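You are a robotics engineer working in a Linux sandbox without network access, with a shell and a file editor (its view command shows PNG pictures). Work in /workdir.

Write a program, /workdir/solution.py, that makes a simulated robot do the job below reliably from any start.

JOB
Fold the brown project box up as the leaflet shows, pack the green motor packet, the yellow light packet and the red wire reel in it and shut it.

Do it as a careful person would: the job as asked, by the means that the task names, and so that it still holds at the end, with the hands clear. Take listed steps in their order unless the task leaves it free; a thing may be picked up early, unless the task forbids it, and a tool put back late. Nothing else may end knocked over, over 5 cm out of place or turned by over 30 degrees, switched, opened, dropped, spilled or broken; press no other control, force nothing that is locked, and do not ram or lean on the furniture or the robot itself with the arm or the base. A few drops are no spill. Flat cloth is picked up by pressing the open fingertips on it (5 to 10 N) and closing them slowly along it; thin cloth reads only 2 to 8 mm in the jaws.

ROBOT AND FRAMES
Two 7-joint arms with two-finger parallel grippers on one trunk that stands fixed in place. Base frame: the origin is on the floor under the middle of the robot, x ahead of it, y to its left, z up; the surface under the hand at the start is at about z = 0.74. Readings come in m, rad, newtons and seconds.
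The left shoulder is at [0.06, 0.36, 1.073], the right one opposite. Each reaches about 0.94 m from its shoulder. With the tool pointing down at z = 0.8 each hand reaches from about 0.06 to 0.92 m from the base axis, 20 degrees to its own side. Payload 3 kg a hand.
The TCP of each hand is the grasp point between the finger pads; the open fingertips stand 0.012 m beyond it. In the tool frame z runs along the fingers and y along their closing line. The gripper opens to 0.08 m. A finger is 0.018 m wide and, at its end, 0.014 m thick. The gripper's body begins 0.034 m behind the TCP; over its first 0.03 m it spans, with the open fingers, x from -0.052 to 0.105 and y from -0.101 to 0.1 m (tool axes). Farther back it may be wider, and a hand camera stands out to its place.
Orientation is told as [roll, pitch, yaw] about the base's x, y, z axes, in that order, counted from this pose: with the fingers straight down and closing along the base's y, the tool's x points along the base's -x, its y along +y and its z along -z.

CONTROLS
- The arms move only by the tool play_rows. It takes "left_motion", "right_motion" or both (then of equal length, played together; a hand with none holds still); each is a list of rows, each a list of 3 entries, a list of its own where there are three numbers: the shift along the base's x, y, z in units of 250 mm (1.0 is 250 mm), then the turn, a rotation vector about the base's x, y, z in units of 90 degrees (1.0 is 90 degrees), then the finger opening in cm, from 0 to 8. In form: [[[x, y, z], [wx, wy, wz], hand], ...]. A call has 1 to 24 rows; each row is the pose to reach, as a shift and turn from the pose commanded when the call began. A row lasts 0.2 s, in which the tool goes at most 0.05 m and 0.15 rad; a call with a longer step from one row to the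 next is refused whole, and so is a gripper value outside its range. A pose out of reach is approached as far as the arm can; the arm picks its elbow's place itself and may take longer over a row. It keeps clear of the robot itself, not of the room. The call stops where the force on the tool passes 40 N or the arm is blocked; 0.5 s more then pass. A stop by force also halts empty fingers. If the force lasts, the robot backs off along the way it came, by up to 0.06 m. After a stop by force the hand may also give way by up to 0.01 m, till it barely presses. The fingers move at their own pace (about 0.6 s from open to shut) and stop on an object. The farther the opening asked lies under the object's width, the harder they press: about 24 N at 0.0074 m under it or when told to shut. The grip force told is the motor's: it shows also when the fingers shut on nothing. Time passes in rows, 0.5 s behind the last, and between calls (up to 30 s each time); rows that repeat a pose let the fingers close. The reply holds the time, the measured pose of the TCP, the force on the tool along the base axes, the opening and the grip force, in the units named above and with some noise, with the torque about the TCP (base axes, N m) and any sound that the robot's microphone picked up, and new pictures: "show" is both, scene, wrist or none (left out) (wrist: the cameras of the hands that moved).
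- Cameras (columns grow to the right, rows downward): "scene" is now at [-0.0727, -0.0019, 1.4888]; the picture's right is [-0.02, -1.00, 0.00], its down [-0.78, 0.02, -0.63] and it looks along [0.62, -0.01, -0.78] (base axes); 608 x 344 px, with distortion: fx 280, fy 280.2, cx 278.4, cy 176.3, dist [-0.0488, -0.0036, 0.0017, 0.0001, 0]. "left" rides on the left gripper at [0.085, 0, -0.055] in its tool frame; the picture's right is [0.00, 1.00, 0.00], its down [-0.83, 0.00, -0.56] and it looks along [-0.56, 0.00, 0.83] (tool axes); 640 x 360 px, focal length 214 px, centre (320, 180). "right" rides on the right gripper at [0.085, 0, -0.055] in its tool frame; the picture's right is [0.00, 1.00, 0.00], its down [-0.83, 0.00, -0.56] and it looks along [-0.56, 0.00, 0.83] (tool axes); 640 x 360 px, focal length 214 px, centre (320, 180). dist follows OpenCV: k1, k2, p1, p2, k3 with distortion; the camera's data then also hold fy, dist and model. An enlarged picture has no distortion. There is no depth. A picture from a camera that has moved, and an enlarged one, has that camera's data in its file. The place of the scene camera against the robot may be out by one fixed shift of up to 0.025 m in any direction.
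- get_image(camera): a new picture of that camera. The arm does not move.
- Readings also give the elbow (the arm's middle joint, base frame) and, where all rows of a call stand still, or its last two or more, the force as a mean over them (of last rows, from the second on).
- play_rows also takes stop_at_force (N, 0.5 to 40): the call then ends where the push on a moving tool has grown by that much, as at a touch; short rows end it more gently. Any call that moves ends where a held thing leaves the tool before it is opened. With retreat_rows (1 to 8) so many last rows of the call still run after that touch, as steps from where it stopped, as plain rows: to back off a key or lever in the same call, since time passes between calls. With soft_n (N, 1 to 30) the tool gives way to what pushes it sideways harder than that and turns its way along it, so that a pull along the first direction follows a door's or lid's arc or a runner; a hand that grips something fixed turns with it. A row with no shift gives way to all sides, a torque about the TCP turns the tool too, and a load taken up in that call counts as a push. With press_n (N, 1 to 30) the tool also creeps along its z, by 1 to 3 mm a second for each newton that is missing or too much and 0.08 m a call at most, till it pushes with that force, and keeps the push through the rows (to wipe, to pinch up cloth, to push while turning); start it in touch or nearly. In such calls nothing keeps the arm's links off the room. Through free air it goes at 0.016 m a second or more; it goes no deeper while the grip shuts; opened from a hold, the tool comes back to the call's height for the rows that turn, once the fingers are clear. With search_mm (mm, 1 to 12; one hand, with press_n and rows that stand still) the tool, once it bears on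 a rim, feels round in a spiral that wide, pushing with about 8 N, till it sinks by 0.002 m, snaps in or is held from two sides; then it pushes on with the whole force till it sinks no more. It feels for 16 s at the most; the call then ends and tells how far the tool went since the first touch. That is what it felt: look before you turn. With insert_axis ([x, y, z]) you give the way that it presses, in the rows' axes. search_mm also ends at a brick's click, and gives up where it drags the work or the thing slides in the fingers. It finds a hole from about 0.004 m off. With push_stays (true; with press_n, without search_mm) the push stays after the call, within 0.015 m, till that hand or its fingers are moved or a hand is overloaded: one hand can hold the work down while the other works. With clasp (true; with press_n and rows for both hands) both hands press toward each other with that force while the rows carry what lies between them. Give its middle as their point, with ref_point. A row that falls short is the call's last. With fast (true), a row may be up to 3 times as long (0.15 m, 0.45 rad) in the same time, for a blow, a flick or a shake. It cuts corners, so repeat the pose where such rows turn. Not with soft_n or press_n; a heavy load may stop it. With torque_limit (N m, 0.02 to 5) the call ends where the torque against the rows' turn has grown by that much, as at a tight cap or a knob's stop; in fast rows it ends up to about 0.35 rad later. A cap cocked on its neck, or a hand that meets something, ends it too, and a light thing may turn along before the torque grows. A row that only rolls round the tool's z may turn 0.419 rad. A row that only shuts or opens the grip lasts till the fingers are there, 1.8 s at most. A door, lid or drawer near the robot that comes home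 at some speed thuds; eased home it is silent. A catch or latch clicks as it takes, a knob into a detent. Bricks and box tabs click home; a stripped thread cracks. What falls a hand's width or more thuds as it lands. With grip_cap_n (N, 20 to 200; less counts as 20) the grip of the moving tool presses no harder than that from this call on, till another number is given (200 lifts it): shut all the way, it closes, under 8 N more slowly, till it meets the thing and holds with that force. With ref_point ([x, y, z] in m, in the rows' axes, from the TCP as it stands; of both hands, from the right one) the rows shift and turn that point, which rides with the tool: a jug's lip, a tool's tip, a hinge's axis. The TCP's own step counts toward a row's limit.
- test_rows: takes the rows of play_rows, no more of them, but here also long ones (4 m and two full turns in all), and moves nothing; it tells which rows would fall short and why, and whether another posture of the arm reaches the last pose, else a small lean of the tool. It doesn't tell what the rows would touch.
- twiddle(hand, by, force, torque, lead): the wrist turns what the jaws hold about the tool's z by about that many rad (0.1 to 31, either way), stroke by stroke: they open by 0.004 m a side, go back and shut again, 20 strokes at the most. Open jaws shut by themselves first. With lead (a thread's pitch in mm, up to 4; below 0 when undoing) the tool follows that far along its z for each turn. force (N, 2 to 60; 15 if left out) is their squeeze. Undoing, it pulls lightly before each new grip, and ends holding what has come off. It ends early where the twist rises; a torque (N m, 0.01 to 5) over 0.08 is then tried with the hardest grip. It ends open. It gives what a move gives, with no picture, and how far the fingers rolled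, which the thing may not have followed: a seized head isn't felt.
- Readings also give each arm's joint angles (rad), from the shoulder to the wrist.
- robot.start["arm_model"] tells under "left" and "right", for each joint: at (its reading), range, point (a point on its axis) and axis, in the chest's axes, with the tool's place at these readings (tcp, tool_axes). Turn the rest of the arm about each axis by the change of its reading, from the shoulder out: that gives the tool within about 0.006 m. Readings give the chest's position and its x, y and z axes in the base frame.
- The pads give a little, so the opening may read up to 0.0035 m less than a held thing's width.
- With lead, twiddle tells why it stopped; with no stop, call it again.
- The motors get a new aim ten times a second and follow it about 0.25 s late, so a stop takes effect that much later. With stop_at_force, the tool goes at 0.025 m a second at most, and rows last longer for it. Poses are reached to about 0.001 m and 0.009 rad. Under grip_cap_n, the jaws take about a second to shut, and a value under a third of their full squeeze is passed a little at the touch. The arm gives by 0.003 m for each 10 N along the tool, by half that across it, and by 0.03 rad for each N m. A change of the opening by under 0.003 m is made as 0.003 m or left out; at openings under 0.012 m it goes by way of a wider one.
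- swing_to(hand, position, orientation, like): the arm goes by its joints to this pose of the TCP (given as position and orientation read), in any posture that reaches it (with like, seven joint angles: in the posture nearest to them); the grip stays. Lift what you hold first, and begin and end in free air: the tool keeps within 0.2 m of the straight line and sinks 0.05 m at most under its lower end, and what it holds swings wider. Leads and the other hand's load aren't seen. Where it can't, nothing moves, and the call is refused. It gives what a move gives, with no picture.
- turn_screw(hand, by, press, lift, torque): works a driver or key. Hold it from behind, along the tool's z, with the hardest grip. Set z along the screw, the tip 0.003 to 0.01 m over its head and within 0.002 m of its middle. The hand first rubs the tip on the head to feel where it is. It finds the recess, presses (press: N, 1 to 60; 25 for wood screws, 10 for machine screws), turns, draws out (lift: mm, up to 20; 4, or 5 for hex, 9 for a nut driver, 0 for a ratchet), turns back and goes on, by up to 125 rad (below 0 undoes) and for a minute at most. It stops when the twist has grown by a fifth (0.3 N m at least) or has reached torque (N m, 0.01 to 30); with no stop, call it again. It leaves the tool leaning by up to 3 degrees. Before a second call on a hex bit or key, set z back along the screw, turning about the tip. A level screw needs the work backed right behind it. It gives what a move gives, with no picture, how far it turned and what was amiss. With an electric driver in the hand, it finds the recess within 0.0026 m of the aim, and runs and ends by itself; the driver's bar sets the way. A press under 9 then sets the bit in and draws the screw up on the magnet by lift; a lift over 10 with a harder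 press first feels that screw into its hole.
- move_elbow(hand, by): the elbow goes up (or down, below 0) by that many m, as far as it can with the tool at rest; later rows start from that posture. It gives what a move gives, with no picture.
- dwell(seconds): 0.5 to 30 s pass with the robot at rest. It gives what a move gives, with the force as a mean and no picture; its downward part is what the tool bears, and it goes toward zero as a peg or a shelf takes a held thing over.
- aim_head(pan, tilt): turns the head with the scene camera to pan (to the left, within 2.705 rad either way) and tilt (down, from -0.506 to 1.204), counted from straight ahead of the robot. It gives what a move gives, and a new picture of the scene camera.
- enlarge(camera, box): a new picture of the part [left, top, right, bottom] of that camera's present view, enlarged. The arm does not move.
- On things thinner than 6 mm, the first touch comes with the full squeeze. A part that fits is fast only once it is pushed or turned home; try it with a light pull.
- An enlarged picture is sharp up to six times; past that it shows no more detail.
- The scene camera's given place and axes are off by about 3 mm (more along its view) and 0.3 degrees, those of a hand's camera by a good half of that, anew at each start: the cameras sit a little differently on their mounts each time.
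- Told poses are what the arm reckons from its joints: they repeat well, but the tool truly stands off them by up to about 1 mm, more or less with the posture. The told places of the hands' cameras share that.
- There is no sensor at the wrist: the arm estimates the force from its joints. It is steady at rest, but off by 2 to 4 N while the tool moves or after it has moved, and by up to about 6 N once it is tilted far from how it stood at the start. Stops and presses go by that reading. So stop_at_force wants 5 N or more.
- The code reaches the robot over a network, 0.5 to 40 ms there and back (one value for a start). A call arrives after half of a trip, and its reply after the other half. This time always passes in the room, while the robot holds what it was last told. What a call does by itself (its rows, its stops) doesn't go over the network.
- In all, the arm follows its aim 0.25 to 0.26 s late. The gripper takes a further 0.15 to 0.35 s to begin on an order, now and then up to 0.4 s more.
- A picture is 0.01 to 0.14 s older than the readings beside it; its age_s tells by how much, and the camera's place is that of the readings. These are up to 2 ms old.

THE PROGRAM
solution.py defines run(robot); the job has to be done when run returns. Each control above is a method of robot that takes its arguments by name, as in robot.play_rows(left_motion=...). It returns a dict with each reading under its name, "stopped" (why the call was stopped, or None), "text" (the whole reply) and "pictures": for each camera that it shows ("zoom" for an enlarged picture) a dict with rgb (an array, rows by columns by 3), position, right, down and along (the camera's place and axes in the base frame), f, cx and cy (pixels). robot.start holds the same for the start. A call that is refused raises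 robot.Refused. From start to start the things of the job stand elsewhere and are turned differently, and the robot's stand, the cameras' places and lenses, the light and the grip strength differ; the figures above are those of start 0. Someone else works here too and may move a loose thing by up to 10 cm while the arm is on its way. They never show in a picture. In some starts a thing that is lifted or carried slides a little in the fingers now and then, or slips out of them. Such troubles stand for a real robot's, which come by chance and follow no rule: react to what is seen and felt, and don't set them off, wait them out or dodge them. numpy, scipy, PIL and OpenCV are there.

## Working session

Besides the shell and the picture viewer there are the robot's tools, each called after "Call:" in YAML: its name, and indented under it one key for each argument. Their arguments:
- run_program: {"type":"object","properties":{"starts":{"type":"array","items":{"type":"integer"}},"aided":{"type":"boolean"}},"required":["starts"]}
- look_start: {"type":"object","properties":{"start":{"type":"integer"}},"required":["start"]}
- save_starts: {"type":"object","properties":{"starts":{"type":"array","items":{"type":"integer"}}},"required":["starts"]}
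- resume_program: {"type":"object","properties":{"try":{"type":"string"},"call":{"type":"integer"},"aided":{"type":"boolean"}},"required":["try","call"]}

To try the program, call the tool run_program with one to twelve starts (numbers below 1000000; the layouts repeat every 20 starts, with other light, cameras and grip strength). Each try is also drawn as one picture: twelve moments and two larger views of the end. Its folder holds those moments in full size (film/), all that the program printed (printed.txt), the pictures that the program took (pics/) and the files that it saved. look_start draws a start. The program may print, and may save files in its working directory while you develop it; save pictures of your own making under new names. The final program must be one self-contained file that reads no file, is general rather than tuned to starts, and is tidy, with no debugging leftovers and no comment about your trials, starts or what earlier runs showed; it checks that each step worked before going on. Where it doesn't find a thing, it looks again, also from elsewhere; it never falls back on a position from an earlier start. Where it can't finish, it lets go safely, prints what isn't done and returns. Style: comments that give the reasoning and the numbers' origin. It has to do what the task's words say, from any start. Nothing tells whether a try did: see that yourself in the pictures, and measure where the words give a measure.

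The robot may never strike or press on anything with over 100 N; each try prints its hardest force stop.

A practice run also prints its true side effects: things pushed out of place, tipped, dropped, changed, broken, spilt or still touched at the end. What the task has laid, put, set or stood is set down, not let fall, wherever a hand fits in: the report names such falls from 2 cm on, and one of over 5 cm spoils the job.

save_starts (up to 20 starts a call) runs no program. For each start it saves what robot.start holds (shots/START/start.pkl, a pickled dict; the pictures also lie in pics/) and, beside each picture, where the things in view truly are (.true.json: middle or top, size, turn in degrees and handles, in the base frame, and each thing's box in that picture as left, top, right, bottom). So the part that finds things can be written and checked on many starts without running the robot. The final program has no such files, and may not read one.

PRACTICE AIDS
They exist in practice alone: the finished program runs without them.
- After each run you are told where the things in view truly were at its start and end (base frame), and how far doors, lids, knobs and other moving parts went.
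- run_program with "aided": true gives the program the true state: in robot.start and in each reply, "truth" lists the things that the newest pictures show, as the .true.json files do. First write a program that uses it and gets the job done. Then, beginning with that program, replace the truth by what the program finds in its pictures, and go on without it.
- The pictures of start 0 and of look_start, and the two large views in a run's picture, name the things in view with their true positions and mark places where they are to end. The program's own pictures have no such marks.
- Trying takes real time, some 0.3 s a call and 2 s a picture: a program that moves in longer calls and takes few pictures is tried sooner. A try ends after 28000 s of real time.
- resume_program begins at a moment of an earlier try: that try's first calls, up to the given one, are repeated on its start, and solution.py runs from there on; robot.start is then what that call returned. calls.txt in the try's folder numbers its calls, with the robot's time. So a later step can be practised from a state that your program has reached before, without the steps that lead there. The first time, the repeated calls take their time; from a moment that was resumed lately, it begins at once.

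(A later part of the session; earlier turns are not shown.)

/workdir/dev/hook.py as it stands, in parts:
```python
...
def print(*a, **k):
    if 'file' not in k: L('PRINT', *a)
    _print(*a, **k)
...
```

```bash
cd /workdir; W=230 dev/lg 087 12 "== raise the back" "== fold the flap" | sed 's/ l\[.*//'; ls runs/087_start12 | head -80 | tr '\n' ' '
```

```text
#252 t441 == raise the back wall
#253 t444     l -18,335,100 o80 F-2,1,0 r 1,-47,65 o80 F-2,-1,2 WT86 nBE91 fBE91
#254 t444 look box 468,-101 y0.3 e[1.2 0.1] 0.3 sh0.85 mis50  | 
#255 t446     l -18,335,100 o80 F-2,1,0 r 1,-47,51 o80 F-4,-1,28 WT86 nBE91 fBE91
#256 t446 look box 468,-101 y0.2 e[1.2 0.3] 0.2 sh0.86 mis56  | 
#257 t451     l 0,259,14 o0 F-1,1,1 r 0,-47,51 o80 F-6,0,30 WT86 nBE91 fBE91
#258 t453     l 0,250,1 o0 F-3,11,2 r 1,-47,51 o80 F-5,0,30 WT86 nBE91 fBE91
#258 t453 edge felt 0.0 l 0,250,1 o0 F-3,11,2 r 1,-47,51 o80 F-5,0,30
#259 t456     l -1,221,92 o0 F0,4,0 r 1,-47,51 o80 F-5,-2,30 WT86 Li22 Fp4 nBE91 fBE91
#260 t460     l -1,222,92 o0 F-1,5,0 r 1,-46,51 o80 F-4,-1,30 WT86 Li23 Fp4 nBE91 fBE91
#261 t462     l -1,263,10 o0 F-1,1,0 r 1,-47,51 o80 F-4,0,31 WT86 Li6 nBE91 fBE91
#262 t466     l 0,0,139 o0 F-2,3,0 r 1,-46,51 o80 F-4,-2,29 WT86 BW91 Li33 Fp3 nBE91 fBE91
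#263 t472     l 0,-2,138 o0 F-1,2,0 r 1,-47,51 o80 F-4,-2,29 WT86 BW91 Li34 Fp3 nBE91 fBE91
#264 t475     l 0,215,89 o0 F-1,1,0 r 1,-47,51 o80 F-4,0,29 WT86 BW91 Li16 nBE91 fBE91
#265 t479     l -20,335,100 o80 F-1,-1,0 r 1,-47,51 o80 F-3,0,30 WT86 BW48 Li16 nBE91 fBE91
#266 t479 look box 469,-101 y0.4 e[ 0.7 -0.1] 0.4 sh0.81 mis82 Li=16/16 BW=48/48 | WT86 BW48 Li16 nBE91 fBE91
#266 t479 == fold the near wing
#267 t481     l -20,334,100 o80 F-1,1,0 r 1,-47,51 o80 F-3,0,29 WT86 BW48 Li16 nBE91 fBE91
#269 t485     l -141,199,125 o50 F-1,0,-1 r 1,-47,51 o80 F-3,-1,30 WT86 BW47 Li16 nBE91 fBE91
#270 t490     l -107,111,90 o3 F-4,0,-1 r 1,-47,51 o80 F-3,-1,28 WT86 BW47 Li16 nBE91 fBE91
#271 t493     l -80,93,99 o3 F-2,0,-1 r 1,-47,51 o80 F-2,-1,29 WT86 BW47 Li17 nBE91 nW102 fBE91
#272 t498     l -81,93,99 o3 F-1,1,-1 r 0,-47,51 o80 F-2,-1,29 WT86 BW47 Li17 nBE91 nW102 fBE91
#273 t500     l -96,95,98 o3 F-2,1,0 r 0,-47,51 o80 F-2,-1,29 WT86 BW47 Li16 nBE91 nW60 fBE91
#274 t501     l -105,100,142 o26 F-2,1,-1 r 0,-47,51 o80 F-2,-1,29 WT86 BW47 Li16 nBE91 nW58 fBE91
#275 t506     l -99,67,117 o61 F-1,0,0 r 0,-47,51 o80 F-2,-1,29 WT86 BW47 Li19 nBE91 nW58 fBE91
#276 t511 STOP row 21 (left hand): the held thing left the tool; the commanded pose is now the measured one l -72,72,115 o12 F-1,0,0 r -1,-48,51 o80 F-1,-1,5
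#276 t511     l -72,72,115 o12 F-1,0,0 r -1,-48,51 o80 F-1,-1,5 WT86 BW47 Li22 nBE91 nW155 fBE91
#277 t513 STOP row 1 (left hand): the held thing left the tool; the commanded pose is now the measured one l -72,71,115 o12 F-1,0,0 r -1,-48,51 o80 F-1,1,7
#277 t513     l -72,71,115 o12 F-1,0,0 r -1,-48,51 o80 F-1,1,7 WT86 BW47 Li22 nBE91 nW155 fBE91
#278 t514     l -72,71,115 o12 F-2,0,0 r -1,-48,51 o80 F-2,1,7 WT86 BW47 Li22 nBE91 nW155 fBE91
#279 t525     l -72,71,115 o12 F-2,0,0 r -1,-48,51 o80 F-2,0,7 WT86 BW47 Li22 nBE91 nW155 fBE91
#280 t530     l -125,176,126 o50 F-1,0,-1 r -2,-48,51 o80 F-2,0,6 WT86 BW47 Li22 nBE91 nW93 fBE91
#281 t533     l -139,201,125 o50 F-1,1,0 r -2,-48,51 o80 F-2,-1,3 WT86 BW47 Li22 nBE91 nW93 fBE91
#282 t535     l -10,334,100 o80 F-2,1,0 r -2,-48,51 o80 F-2,0,4 WT86 BW47 Li16 nBE91 nW93 fBE91
#283 t538     l 147,494,240 o80 F-2,1,0 r -2,-48,51 o80 F-2,-1,4 WT86 BW47 Li16 nBE91 nW93 fBE91
#288 t545     l -10,334,99 o80 F0,2,0 r -2,-48,51 o80 F-2,0,5 WT86 BW47 Li16 nBE91 nW93 fBE91
#289 t545 look box 470,-100 y1.7 e[-0.1 -0.1] -0.3 sh0.83 mis50 Li=16/16 BW=48/47 nW=90/93 | WT86 BW47 Li16 nBE91 nW93 fBE91
#289 t545 == fold the far wing
#290 t548     l 142,199,125 o50 F-1,2,-1 r -2,-48,51 o80 F-2,0,5 WT86 BW47 Li16 nBE91 nW93 fBE91
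#291 t553     l 106,113,89 o3 F-1,3,0 r -2,-48,51 o80 F-2,1,4 WT86 BW47 Li16 nBE91 nW93 fBE91
#292 t557     l 81,95,98 o3 F0,2,2 r 2,-51,51 o80 F-2,-1,2 WT86 BW47 Li17 nBE91 nW93 fBE90 fW100
#293 t562     l 82,95,98 o3 F-1,1,1 r 3,-50,51 o80 F-2,-1,2 WT86 BW47 Li17 nBE91 nW93 fBE90 fW100
#294 t563     l 96,98,97 o3 F-1,1,0 r -1,-49,51 o80 F-2,-1,2 WT86 BW47 Li16 nBE91 nW93 fBE90 fW59
#295 t565     l 105,104,141 o26 F-1,2,-2 r -1,-49,51 o80 F-2,0,2 WT86 BW47 Li16 nBE91 nW93 fBE90 fW56
#296 t569     l 97,72,117 o61 F-1,2,-1 r 0,-49,51 o80 F-2,0,4 WT86 BW47 Li19 nBE91 nW93 fBE90 fW56
#297 t574     l 81,70,115 o12 F-1,2,-1 r 3,-49,51 o80 F0,-2,4 WT86 BW47 Li20 nBE91 nW93 fBE90 fW35
#298 t585     l 81,70,115 o12 F-1,2,-1 r 3,-49,51 o80 F0,-1,4 WT86 BW47 Li20 nBE91 nW93 fBE90 fW35
#299 t590     l 147,200,125 o50 F-1,0,0 r 4,-48,51 o80 F0,0,3 WT86 BW48 Li20 nBE91 nW93 fBE90 fW44
#300 t592     l -4,335,100 o80 F-2,1,-1 r 4,-48,51 o80 F-2,-1,5 WT86 BW48 Li16 nBE91 nW93 fBE90 fW44
#301 t592 look box 465,-102 y2.2 e[ 1.3 -0.8] 0.2 sh0.81 mis62 Li=20/16 BW=44/48 fW=42/44 | WT86 BW48 Li16 nBE91 nW93 fBE90 fW44
#301 t592 PRINT Not yet able to fold the far wing.
#302 t596     l 140,200,125 o50 F-1,2,0 r 3,-48,51 o80 F-1,0,6 WT86 BW48 Li16 nBE91 nW93 fBE90 fW44
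#303 t599     l 98,69,115 o61 F0,2,-1 r 3,-47,51 o80 F-1,-1,5 WT86 BW48 Li20 nBE91 nW93 fBE90 fW44
#304 t604     l 71,73,113 o13 F-1,2,0 r 4,-48,51 o80 F-1,-1,4 WT86 BW48 Li20 nBE91 nW93 fBE90 fW48
#305 t615     l 71,73,113 o13 F-1,2,0 r 4,-48,51 o80 F-1,-1,5 WT86 BW48 Li20 nBE91 nW93 fBE90 fW48
#306 t620     l 144,196,125 o50 F-1,1,0 r 3,-48,51 o80 F-1,1,4 WT86 BW44 Li20 nBE91 nW93 fBE90 fW13
#307 t622     l -2,333,100 o80 F-1,0,0 r 3,-49,51 o80 F-2,-1,4 WT86 BW44 Li15 nBE91 nW93 fBE90 fW13
#308 t622 look box 465,-101 y3.1 e[ 0.5 -0.6] 0.1 sh0.82 mis72 Li=16/15 BW=45/44 fW=10/13 | WT86 BW44 Li15 nBE91 nW93 fBE90 fW13
#308 t622 PRINT Not yet able to fold the far wing.
#309 t626     l 140,200,125 o50 F-2,0,0 r 3,-49,51 o80 F-2,0,5 WT86 BW44 Li15 nBE91 nW93 fBE90 fW13
#310 t631     l 106,115,88 o3 F-1,3,0 r 3,-49,51 o80 F-2,0,5 WT86 BW44 Li16 nBE91 nW93 fBE90 fW9
#311 t634     l 80,100,97 o3 F-1,0,-1 r 3,-48,51 o80 F-2,0,4 WT86 BW44 Li16 nBE91 nW93 fBE90 fW101
#312 t639     l 80,100,97 o3 F-2,1,0 r 3,-48,51 o80 F-2,0,5 WT86 BW44 Li16 nBE91 nW93 fBE90 fW101
#313 t641     l 96,102,96 o3 F-2,1,0 r 3,-49,51 o80 F-2,0,5 WT86 BW44 Li16 nBE91 nW93 fBE90 fW60
#314 t644     l 104,110,139 o26 F0,1,0 r 3,-49,51 o80 F-2,0,4 WT86 BW44 Li16 nBE91 nW93 fBE90 fW57
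#315 t647     l 98,75,116 o61 F0,2,0 r 2,-49,51 o80 F-2,0,4 WT86 BW44 Li19 nBE91 nW93 fBE90 fW57
#316 t652     l 72,78,114 o13 F0,2,-1 r 3,-48,51 o80 F-2,-1,5 WT86 BW44 Li19 nBE91 nW93 fBE90 fW45
#317 t664     l 72,78,114 o13 F0,2,-1 r 3,-48,51 o80 F-2,-1,5 WT86 BW44 Li19 nBE91 nW93 fBE90 fW45
#318 t668     l 149,195,125 o50 F-1,1,0 r 2,-49,51 o80 F-1,-1,3 WT86 BW41 Li19 nBE90 nW93 fBE90 fW14
#319 t670     l 8,334,100 o80 F0,1,0 r 2,-49,51 o80 F-2,-1,5 WT86 BW41 Li16 nBE90 nW93 fBE90 fW14
#320 t670 look box 464,-100 y4.5 e[ 0.6 -0.5] -0.5 sh0.80 mis70 Li=14/16 BW=43/41 fW=10/14 | WT86 BW41 Li16 nBE90 nW93 fBE90 fW14
#320 t670 PRINT Not yet able to fold the far wing.
#321 t674     l 141,198,125 o50 F-2,2,0 r 1,-49,51 o80 F-2,0,5 WT86 BW41 Li16 nBE90 nW93 fBE90 fW14
#322 t678     l 107,118,85 o3 F0,3,-1 r 2,-49,51 o80 F-2,0,5 WT86 BW41 Li15 nBE90 nW93 fBE90 fW10
#323 t682     l 80,105,94 o3 F0,3,-1 r 3,-49,51 o80 F-3,0,5 WT86 BW41 Li14 nBE90 nW93 fBE90 fW102
#324 t686     l 80,105,94 o3 F0,3,-1 r 3,-49,51 o80 F-3,0,5 WT86 BW41 Li14 nBE90 nW93 fBE90 fW102
#325 t688     l 95,108,93 o3 F-2,2,-1 r 3,-49,51 o80 F-3,0,5 WT86 BW41 Li15 nBE90 nW93 fBE90 fW60
#326 t690     l 103,118,135 o26 F-1,2,0 r 3,-49,51 o80 F-3,0,4 WT86 BW41 Li15 nBE90 nW93 fBE90 fW57
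#327 t693     l 98,83,115 o61 F0,2,-2 r 3,-48,51 o80 F-2,1,5 WT86 BW41 Li19 nBE90 nW93 fBE90 fW57
#328 t699     l 100,52,113 o12 F2,2,-1 r 3,-61,51 o80 F-2,-1,4 WT86 BW41 Li20 nBE90 nW93 fBE90 fW35
#329 t710     l 100,52,113 o12 F2,2,-1 r 3,-61,51 o80 F-2,-1,4 WT86 BW41 Li20 nBE90 nW93 fBE90 fW35
#330 t715     l 202,140,125 o50 F-1,1,0 r 2,-62,51 o80 F-2,1,4 WT86 BW48 Li20 nBE90 nW93 fBE90 fW57
#331 t717     l 106,308,100 o80 F-1,1,0 r 2,-61,51 o80 F-2,1,3 WT86 BW48 Li16 nBE90 nW93 fBE90 fW57
#332 t717 look box 464,-100 y4.5 e[ 13.6 -13.9] -15.5 sh0.21 mis3235 Li=14/16 BW=43/48 fW=94/57 | WT86 BW48 Li16 nBE90 nW93 fBE90 fW57
#332 t717 ! fold the far wing: the box is not where it was.
#333 t720     l 106,307,110 o80 F-1,0,0 r 3,-61,51 o80 F-2,1,3 WT86 BW48 Li16 nBE90 nW93 fBE90 fW57
#334 t723     l 106,307,110 o80 F-1,0,0 r 3,-61,109 o80 F-1,-1,2 WT86 BW48 Li16 nBE90 nW93 fBE90 fW57
#335 t726     l 173,461,230 o80 F0,1,1 r -102,-291,229 o80 F0,0,1 WT86 BW48 Li16 nBE90 nW93 fBE90 fW57
#341 t726 look box 447,-92 y20.3 e[ 0.6 -0.3] 0.3 sh0.84 mis122 Li=24/16 BW=42/48 fW=52/57 | WT86 BW48 Li16 nBE90 nW93 fBE90 fW57
#342 t731     l 172,461,230 o80 F0,1,0 r 1,-47,64 o80 F-2,-1,3 WT86 BW48 Li16 nBE90 nW92 fBE90 fW57
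#343 t731 look box 447,-92 y20.3 e[ 0.7 -0.4] 0.3 sh0.75 mis261  | 
#344 t734     l 171,460,230 o80 F1,1,0 r 1,-48,51 o80 F-6,-1,29 WT86 BW48 Li16 nBE90 nW92 fBE90 fW57
#345 t734 look box 447,-92 y20.2 e[ 0.8 -1.6] 0.2 sh0.73 mis52  | 
#346 t737     l 140,199,125 o50 F-1,2,0 r 1,-48,51 o80 F-6,-1,30 BW48 Li16 nBE90 nW92 fBE90 fW57
#347 t740     l 98,69,114 o61 F0,3,0 r 0,-48,51 o80 F-6,-1,29 BW67 Li19 nBE90 nW92 fBE90 fW57
#348 t745     l 68,74,113 o12 F4,2,0 r 0,-48,51 o80 F-5,-1,30 BW65 Li22 nBE90 nW92 fBE90 fW159
#349 t756     l 70,72,113 o12 F4,2,0 r 1,-48,51 o80 F-5,-1,30 BW65 Li22 nBE90 nW92 fBE90 fW159
#350 t761     l 140,200,125 o50 F0,0,0 r 1,-48,51 o80 F-4,0,28 BW48 Li16 nBE90 nW92 fBE90 fW95
#351 t763     l 97,316,100 o80 F0,1,1 r 1,-48,51 o80 F-4,-1,29 BW48 Li16 nBE90 nW92 fBE90 fW95
#352 t763 look box 448,-92 y20.4 e[ 0.6 -1.1] 0.4 TILT1 sh0.75 mis245 Li=24/16 BW=42/48 fW=90/95 | BW48 Li16 nBE90 nW92 fBE90 fW95
#352 t763 == fold the flap
calls.txt film film.png log.txt look_068.pkl look_070.pkl look_088.pkl look_090.pkl look_092.pkl look_107.pkl look_122.pkl look_135.pkl look_148.pkl look_151.pkl look_153.pkl look_163.pkl look_166.pkl look_168.pkl look_180.pkl look_182.pkl look_195.pkl look_208.pkl look_249.pkl look_254.pkl look_256.pkl look_266.pkl look_289.pkl look_301.pkl look_308.pkl look_320.pkl look_332.pkl look_341.pkl look_343.pkl look_345.pkl look_352.pkl look_366.pkl look_369.pkl look_382.pkl look_388.pkl look_391.pkl look_404.pkl look_410.pkl look_413.pkl look_426.pkl look_432.pkl look_439.pkl look_441.pkl look_447.pkl look_462.pkl look_468.pkl pics printed.txt solution.py state_000_find_the_blank_and_the_things.b64 state_024_clear_the_table_round_the_blank.b64 state_067_turn_the_blank.b64 state_088_fold_the_far_side.b64 state_107_fold_the_near_side.b64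 state_122_fold_the_near_front_ear.b64 state_135_fold_the_far_front_ear.b64 state_148_raise_the_front_wall.b64 state_163_lock_the_front_wall.b64 state_178_fold_the_near_back_ear.b64 state_195_fold_the_far_back_ear.b64 state_208_bring_the_things_round_to_the_front.b64 state_252_raise_the_back_wall.b64 state_266_fold_the_near_wing.b64 state_289_fold_the_far_wing.b64 state_352_fold_the_flap.b64 state_366_pack_the_green_motor_packet.b64 state_389_pack_the_yellow_light_packet.b64 state_411_pack_the_red_wire_reel.b64 state_433_see_that_all_is_packed.b64 state_436_shut_the_box.b64 
```

```bash
cd /workdir; cat > dev/s2.py <<'E'
import sys,glob,re
for d in sorted(sum([glob.glob('/workdir/runs/%s*'%p) for p in sys.argv[1:]],[])):
    try: L=open(d+'/log.txt').read().split('\n')
    except: continue
    cur=None
    for l in L:
        m=re.search(r'== (.*?)( l\[|$)',l)
        if m: cur=m[1]; mx=0; best=''
        if cur and 'wing' in cur:
            k='nW' if 'near' in cur else 'fW'
            m=re.search(r' %s(\d+)'%k,l)
            if m and ' look ' not in l and int(m[1])>=mx: mx=int(m[1]); best=re.sub(r' l\[.*','',l)
            m=re.search(r'look (box \S+ \S+) e\[(.*?)\] (\S+).*?(Li=\S+ BW=\S+ .W=\S+)',l)
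            if m:
                print(d[14:].ljust(14),m[1].ljust(20),m[4].ljust(30),'max',mx,re.sub(r'^#\d+ t\d+ +','',best)[:100].replace('WT86 ',''))
                mx=0
E
python3 dev/s2.py 076 077 080 084 087 | cut -c1-175
```

```text
076_start0     box 542,-36 y3.1     Li=18/16 BW=48/48 nW=92/91     max 154 l -74,70,115 o12 F-3,1,-3 r -7,-52,49 o80 F1,0,19 BW48 Li22 nBE90 nW154 fBE90
076_start0     box 541,-37 y3.2     Li=18/16 BW=48/50 fW=94/57     max 101 l 81,92,99 o3 F-3,-1,-2 r -7,-53,49 o80 F1,-2,18 BW48 Li19 nBE90 nW91 fBE90 fW101
076_start0     box 517,-11 y20.9    Li=14/15 BW=46/45 fW=58/57     max 57 l 86,407,230 o80 F-1,1,0 r -201,-339,230 o80 F1,0,0 BW45 Li15 nBE90 nW91 fBE90 fW57
076_start0     box 516,-10 y21.8    Li=20/16 BW=45/48 fW=92/94     max 156 l 74,76,115 o10 F3,2,-2 r 1,-51,49 o80 F-1,-3,18 BW45 Li20 nBE90 nW91 fBE90 fW156
076_start1     box 535,-44 y0.5     Li=18/16 BW=47/47 nW=89/91     max 153 l -72,66,116 o13 F-3,2,-1 r 1,-51,49 o80 F3,-3,16 WT85 IW94 BW48 Li21 nBE91 nW153 fBE91
076_start1     box 534,-43 y0.7     Li=18/17 BW=47/50 fW=94/61     max 102 l 82,92,99 o2 F2,2,1 r -1,-52,48 o80 F1,1,16 WT85 IW94 BW47 Li16 nBE91 nW91 fBE91 fW102
076_start1     box 511,-21 y18.1    Li=14/15 BW=46/45 fW=60/61     max 61 l 71,417,231 o80 F1,1,0 r -176,-344,227 o80 F1,2,-1 WT85 IW94 BW45 Li15 nBE91 nW91 fBE91 fW61
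076_start1     box 512,-20 y18.3    Li=22/16 BW=44/48 fW=92/94     max 157 l 70,77,115 o12 F4,0,3 r 0,-50,49 o80 F-1,-1,24 WT85 IW94 BW45 Li20 nBE90 nW91 fBE91 fW157
076_start15    box 477,-66 y1.6     Li=22/16 BW=44/48 nW=96/93     max 156 l -72,70,114 o12 F1,0,2 r -2,-51,49 o79 F3,0,23 BW48 Li21 nBE91 nW156 fBE92
076_start15    box 469,-61 y-1.7    Li=24/16 BW=44/48 fW=78/86     max 146 l 78,69,114 o12 F1,1,0 r 9,-58,46 o79 F-1,1,10 BW48 Li21 nBE91 nW93 fBE92 fW146
076_start15    box 467,-59 y-0.4    Li=22/16 BW=44/48 fW=89/91     max 152 l 77,66,113 o12 F4,2,-1 r 9,-59,45 o80 F-2,1,8 BW48 Li21 nBE91 nW93 fBE92 fW152
076_start2     box 485,-42 y0.7     Li=15/16 BW=48/47 nW=-2/0      max 0 
076_start2     box 486,-42 y0.5     Li=16/16 BW=48/48 nW=92/93     max 156 l -71,75,115 o13 F-3,0,1 r 2,-47,51 o80 F0,0,23 BW47 Li21 nBE90 nW156 fBE91
076_start2     box 486,-42 y0.6     Li=16/16 BW=48/48 fW=94/92     max 153 l 75,72,115 o12 F2,1,-2 r 1,-48,51 o80 F0,1,25 BW48 Li21 nBE90 nW93 fBE91 fW153
076_start5     box 463,-38 y3.0     Li=15/16 BW=50/48 nW=84/87     max 156 l -72,71,116 o12 F-1,1,1 r -1,-47,51 o80 F3,-1,25 BW47 Li21 nBE90 nW156 fBE90
076_start5     box 463,-38 y3.0     Li=15/16 BW=50/48 nW=87/89     max 158 l -72,71,116 o12 F-1,1,2 r 0,-47,51 o80 F4,0,24 BW48 Li21 nBE90 nW158 fBE90
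076_start5     box 463,-38 y3.0     Li=16/16 BW=49/47 nW=88/90     max 158 l -70,72,115 o12 F-1,0,0 r -1,-47,51 o80 F2,0,23 BW48 Li21 nBE90 nW158 fBE90
076_start5     box 462,-38 y2.6     Li=16/16 BW=50/48 fW=96/93     max 156 l 74,72,116 o11 F2,0,0 r 1,-49,50 o80 F1,-3,28 BW47 Li21 nBE90 nW90 fBE90 fW156
076_start7     box 506,-36 y1.5     Li=18/16 BW=48/48 nW=92/90     max 152 l -74,72,115 o12 F-1,2,2 r -5,-49,51 o80 F0,2,25 BW47 Li20 nBE90 nW152 fBE90
076_start7     box 504,-34 y3.1     Li=18/16 BW=48/48 fW=88/89     max 149 l 75,67,115 o13 F1,-1,0 r -5,-52,50 o80 F-1,2,24 BW48 Li21 nBE90 nW90 fBE90 fW149
077_start0     box 538,-43 y1.4     Li=18/16 BW=47/48 nW=93/94     max 157 l -72,69,114 o13 F-3,2,-1 r 1,-44,50 o80 F3,1,21 WT94 IW85 BW48 Li22 nBE90 nW157 fBE91
077_start0     box 537,-43 y0.9     Li=17/16 BW=48/47 fW=96/93     max 156 l 72,71,115 o12 F-2,3,0 r 3,-44,50 o80 F3,-2,24 WT95 IW84 BW48 Li22 nBE90 nW94 fBE90 fW156
077_start3     box 507,-63 y0.6     Li=17/16 BW=48/48 nW=94/94     max 157 l -70,69,114 o12 F0,1,0 r 3,-44,50 o80 F0,1,21 IW86 BW48 Li22 nBE91 nW157 fBE91
077_start3     box 507,-63 y-0.5    Li=16/16 BW=48/48 fW=95/92     max 154 l 74,73,115 o12 F2,0,3 r 3,-43,50 o80 F-2,1,23 WT94 IW84 BW48 Li22 nBE91 nW94 fBE91 fW154
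077_start4     box 593,-42 y2.5     Li=18/16 BW=46/47 nW=96/95     max 159 l -71,73,114 o11 F-2,0,2 r 0,-44,50 o80 F-1,1,20 WT94 IW85 BW48 Li22 nBE91 nW159 fBE91
077_start4     box 593,-42 y2.8     Li=14/15 BW=46/45 fW=58/57     max 101 l 80,96,98 o2 F0,-1,2 r 2,-45,50 o80 F-3,-1,22 WT95 IW84 BW47 Li20 nBE91 nW95 fBE91 fW101
077_start4     box 593,-52 y-0.8    Li=16/16 BW=48/48 fW=57/57     max 57 l -150,449,230 o80 F-1,2,2 r -135,-351,230 o80 F-2,0,-1 WT95 IW84 BW48 Li16 nBE91 nW95 fBE91 fW57
077_start4     box 593,-52 y-0.9    Li=16/16 BW=48/47 fW=58/57     max 57 l -150,449,230 o80 F-2,-1,0 r -136,-351,230 o80 F-2,0,1 WT95 IW84 BW47 Li16 nBE91 nW95 fBE91 fW57
077_start4     box 594,-52 y-0.8    Li=16/16 BW=48/47 fW=58/57     max 57 l -151,449,230 o80 F0,-1,0 r -136,-350,230 o80 F-2,0,0 WT95 IW84 BW47 Li16 nBE91 nW95 fBE91 fW57
077_start5     box 465,-41 y0.2     Li=16/16 BW=49/48 nW=-2/0      max 0 
077_start5     box 465,-41 y0.3     Li=16/16 BW=49/48 nW=-2/0      max 0 
077_start5     box 465,-41 y0.2     Li=16/16 BW=49/48 nW=-2/0      max 0 
077_start5     box 465,-42 y-0.1    Li=16/16 BW=48/47 nW=-2/0      max 0 
077_start5     box 471,-60 y8.1     Li=15/16 BW=50/48 nW=88/94     max 157 l -70,72,115 o12 F0,0,1 r -2,-45,51 o80 F4,0,2 WT95 IW84 BW47 Li22 nBE89 nW157 fBE90
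077_start5     box 472,-61 y7.9     Li=15/16 BW=50/48 fW=100/95    max 159 l 71,70,116 o11 F0,0,1 r 1,-44,50 o80 F2,-2,20 WT95 IW84 BW48 Li23 nBE89 nW94 fBE90 fW159
080_start1     box 483,48 y21.3     Li=18/16 BW=47/47 nW=96/95     max 159 l -72,70,115 o11 F-1,1,-1 r 0,-45,51 o80 F-1,-1,21 BW66 Li22 nBE90 nW159 fBE90
080_start1     box 483,48 y21.2     Li=16/16 BW=48/47 fW=98/95     max 158 l 71,71,115 o11 F2,-1,2 r 0,-45,51 o80 F0,0,22 BW66 Li22 nBE90 nW95 fBE90 fW158
080_start10    box 457,-122 y1.8    Li=18/16 BW=48/48 nW=96/94     max 156 l -72,71,115 o12 F-4,2,0 r 1,-43,50 o80 F3,6,27 WT95 IW84 BW48 Li23 nBE90 nW156 fBE90
080_start10    box 445,-148 y-6.9   Li=14/16 BW=50/48 fW=96/157    max 157 l -53,358,100 o80 F1,-1,0 r 14,-14,42 o80 F1,2,1 WT95 IW84 BW48 Li16 nBE90 nW94 fBE90 fW157
080_start4     box 561,27 y1.0      Li=16/16 BW=49/48 nW=93/93     max 155 l -71,71,116 o13 F0,-2,1 r 1,-44,50 o80 F-2,-2,20 WT94 IW85 BW48 Li22 nBE91 nW155 fBE91
080_start4     box 560,27 y0.9      Li=15/16 BW=49/48 fW=97/94     max 157 l 73,71,116 o12 F-2,1,1 r 2,-44,50 o80 F-3,0,22 WT95 IW84 BW48 Li21 nBE91 nW93 fBE91 fW157
080_start5     box 467,-126 y-0.8   Li=16/18 BW=48/45 nW=92/95     max 159 l -71,74,115 o11 F1,0,3 r -1,-43,50 o79 F2,0,25 WT95 IW84 BW46 Li26 nBE90 nW159 fBE90
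080_start5     box 467,-125 y-1.1   Li=18/18 BW=46/45 fW=100/95    max 160 l 71,75,115 o10 F1,0,0 r -1,-44,50 o79 F2,0,25 WT95 IW84 BW45 Li26 nBE90 nW95 fBE90 fW160
080_start6     box 489,-92 y2.4     Li=17/16 BW=48/48 nW=96/92     max 157 l -72,73,115 o12 F-1,2,0 r -2,-43,49 o80 F-1,4,25 WT95 IW84 BW48 Li22 nBE92 nW157 fBE90
080_start6     box 488,-93 y2.3     Li=16/16 BW=48/48 fW=96/95     max 158 l 69,71,115 o12 F2,-2,1 r 0,-46,50 o80 F-2,-2,26 WT95 IW84 BW47 Li22 nBE92 nW92 fBE90 fW158
084_start11    box 498,-83 y-0.2    Li=16/16 BW=48/47 nW=92/93     max 155 l -71,72,115 o13 F-2,1,-1 r 0,-46,50 o80 F2,-1,25 BW48 Li22 nBE91 nW155 fBE90
084_start11    box 498,-83 y-0.3    Li=16/17 BW=48/48 fW=97/94     max 157 l 72,71,115 o11 F1,0,1 r 1,-47,50 o80 F-1,-1,25 BW47 Li22 nBE91 nW93 fBE90 fW157
084_start12    box 470,-103 y0.4    Li=18/16 BW=46/47 nW=95/93     max 156 l -70,74,115 o13 F-3,1,-1 r 0,-46,50 o80 F-1,-1,26 BW47 Li22 nBE91 nW156 fBE91
084_start12    box 469,-103 y0.0    Li=18/16 BW=48/48 fW=92/93     max 155 l 72,73,115 o12 F0,1,0 r 2,-47,50 o80 F-2,0,30 IW86 BW47 Li22 nBE91 nW93 fBE90 fW155
084_start13    box 528,-48 y1.0     Li=15/16 BW=49/48 nW=92/94     max 157 l -72,72,115 o12 F-1,-1,1 r 0,-45,51 o80 F1,0,25 BW48 Li21 nBE91 nW157 fBE91
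084_start13    box 528,-48 y0.6     Li=15/16 BW=49/48 fW=96/93     max 156 l 72,73,116 o12 F0,0,0 r 1,-46,50 o80 F1,0,26 IW86 BW48 Li21 nBE91 nW94 fBE91 fW156
084_start14    box 528,-49 y1.2     Li=17/16 BW=48/48 nW=92/91     max 154 l -72,71,115 o13 F-2,-2,-3 r -1,-49,51 o80 F1,-1,21 WT83 IW96 BW47 Li21 nBE91 nW154 fBE93
084_start14    box 527,-47 y0.8     Li=18/16 BW=48/48 fW=96/93     max 156 l 72,70,115 o12 F-4,0,-3 r 0,-50,51 o80 F3,1,1 WT83 IW96 BW48 Li22 nBE91 nW91 fBE92 fW156
084_start8     box 521,-51 y0.8     Li=19/16 BW=46/47 nW=96/94     max 157 l -71,70,114 o12 F-2,1,0 r -1,-50,50 o80 F-2,-1,22 WT84 IW95 BW47 Li23 nBE90 nW157 fBE91
084_start8     box 520,-50 y1.0     Li=18/17 BW=46/48 fW=94/94     max 158 l 72,69,114 o11 F-2,1,-1 r -1,-51,49 o80 F-1,0,20 WT84 IW95 BW47 Li22 nBE90 nW94 fBE91 fW158
084_start9     box 527,-51 y0.1     Li=14/16 BW=50/48 nW=91/94     max 156 l -71,69,116 o12 F0,-1,2 r 1,-47,51 o80 F2,3,25 WT85 IW94 BW48 Li23 nBE91 nW156 fBE91
084_start9     box 526,-51 y-0.4    Li=15/16 BW=50/48 fW=91/86     max 154 l 72,71,116 o13 F0,0,0 r 3,-47,51 o80 F3,0,25 BW47 Li21 nBE91 nW94 fBE90 fW154
087_start1002  box 488,-92 y1.4     Li=16/16 BW=48/48 nW=86/87     max 155 l -71,71,115 o13 F-1,1,1 r 0,-46,51 o80 F1,2,28 BW48 Li21 nBE91 nW155 fBE90
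087_start1002  box 488,-92 y1.3     Li=16/16 BW=48/47 nW=88/89     max 157 l -70,71,115 o12 F-2,2,-1 r 1,-46,51 o80 F1,1,26 BW48 Li21 nBE90 nW157 fBE90
087_start1002  box 488,-92 y1.3     Li=16/16 BW=49/48 fW=95/92     max 154 l 72,71,116 o13 F0,0,0 r 1,-46,50 o80 F0,2,28 IW86 BW47 Li22 nBE90 nW89 fBE90 fW154
087_start1003  box 523,-54 y-3.4    Li=15/17 BW=50/48 nW=94/94     max 157 l -70,70,115 o12 F-1,-1,1 r -1,-47,51 o80 F-1,0,26 BW48 Li22 nBE91 nW157 fBE91
087_start1003  box 522,-54 y-3.6    Li=14/17 BW=50/48 fW=98/94     max 158 l 71,70,116 o11 F-1,0,0 r 1,-47,51 o80 F-1,0,24 BW48 Li22 nBE91 nW94 fBE91 fW158
087_start1029  box 525,-37 y2.1     Li=16/16 BW=48/47 nW=92/92     max 155 l -71,71,115 o13 F2,4,-1 r 1,-46,51 o80 F1,-1,20 WT83 IW96 BW48 Li22 nBE91 nW155 fBE90
087_start1029  box 524,-36 y2.1     Li=15/16 BW=49/48 fW=96/92     max 154 l 72,73,116 o13 F0,-1,0 r 2,-47,51 o80 F-1,1,19 WT84 IW95 BW47 Li21 nBE91 nW92 fBE90 fW154
087_start12    box 470,-100 y1.7    Li=16/16 BW=48/47 nW=90/93     max 155 l -72,71,115 o12 F-2,0,0 r -1,-48,51 o80 F-2,0,7 BW47 Li22 nBE91 nW155 fBE91
087_start12    box 465,-102 y2.2    Li=20/16 BW=44/48 fW=42/44     max 100 l 82,95,98 o3 F-1,1,1 r 3,-50,51 o80 F-2,-1,2 BW47 Li17 nBE91 nW93 fBE90 fW100
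087_start12    box 465,-101 y3.1    Li=16/15 BW=45/44 fW=10/13     max 48 l 71,73,113 o13 F-1,2,0 r 4,-48,51 o80 F-1,-1,5 BW48 Li20 nBE91 nW93 fBE90 fW48
087_start12    box 464,-100 y4.5    Li=14/16 BW=43/41 fW=10/14     max 101 l 80,100,97 o3 F-2,1,0 r 3,-48,51 o80 F-2,0,5 BW44 Li16 nBE91 nW93 fBE90 fW101
087_start12    box 464,-100 y4.5    Li=14/16 BW=43/48 fW=94/57     max 102 l 80,105,94 o3 F0,3,-1 r 3,-49,51 o80 F-3,0,5 BW41 Li14 nBE90 nW93 fBE90 fW102
087_start12    box 447,-92 y20.3    Li=24/16 BW=42/48 fW=52/57     max 57 l 173,461,230 o80 F0,1,1 r -102,-291,229 o80 F0,0,1 BW48 Li16 nBE90 nW93 fBE90 fW57
087_start12    box 448,-92 y20.4    Li=24/16 BW=42/48 fW=90/95     max 159 l 70,72,113 o12 F4,2,0 r 1,-48,51 o80 F-5,-1,30 BW65 Li22 nBE90 nW92 fBE90 fW159
087_start16    box 487,-90 y0.8     Li=16/16 BW=48/47 nW=93/92     max 154 l -71,73,116 o13 F0,1,0 r 0,-46,51 o79 F0,-1,24 BW47 Li22 nBE90 nW154 fBE90
087_start16    box 487,-90 y0.5     Li=16/16 BW=48/47 fW=90/86     max 154 l 71,74,115 o13 F0,1,1 r 1,-46,51 o79 F0,-1,26 BW47 Li22 nBE90 nW92 fBE90 fW154
087_start17    box 526,-48 y0.8     Li=20/16 BW=46/48 nW=97/95     max 159 l -71,71,114 o11 F-2,1,-1 r 1,-48,51 o80 F-1,1,24 WT83 IW96 BW48 Li22 nBE91 nW159 fBE92
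087_start17    box 525,-47 y0.6     Li=18/16 BW=48/48 fW=89/88     max 154 l 73,69,115 o13 F0,1,1 r 2,-48,51 o80 F-1,0,26 WT83 IW96 BW48 Li22 nBE91 nW95 fBE92 fW154
087_start18    box 524,-55 y0.5     Li=15/16 BW=49/47 nW=92/93     max 156 l -71,70,116 o12 F0,0,0 r 1,-47,51 o80 F1,-1,22 BW48 Li22 nBE90 nW156 fBE92
087_start18    box 524,-56 y0.5     Li=15/17 BW=50/48 fW=96/92     max 154 l 71,73,115 o13 F-1,2,0 r 1,-47,50 o80 F0,-1,21 BW47 Li22 nBE90 nW93 fBE92 fW154
```

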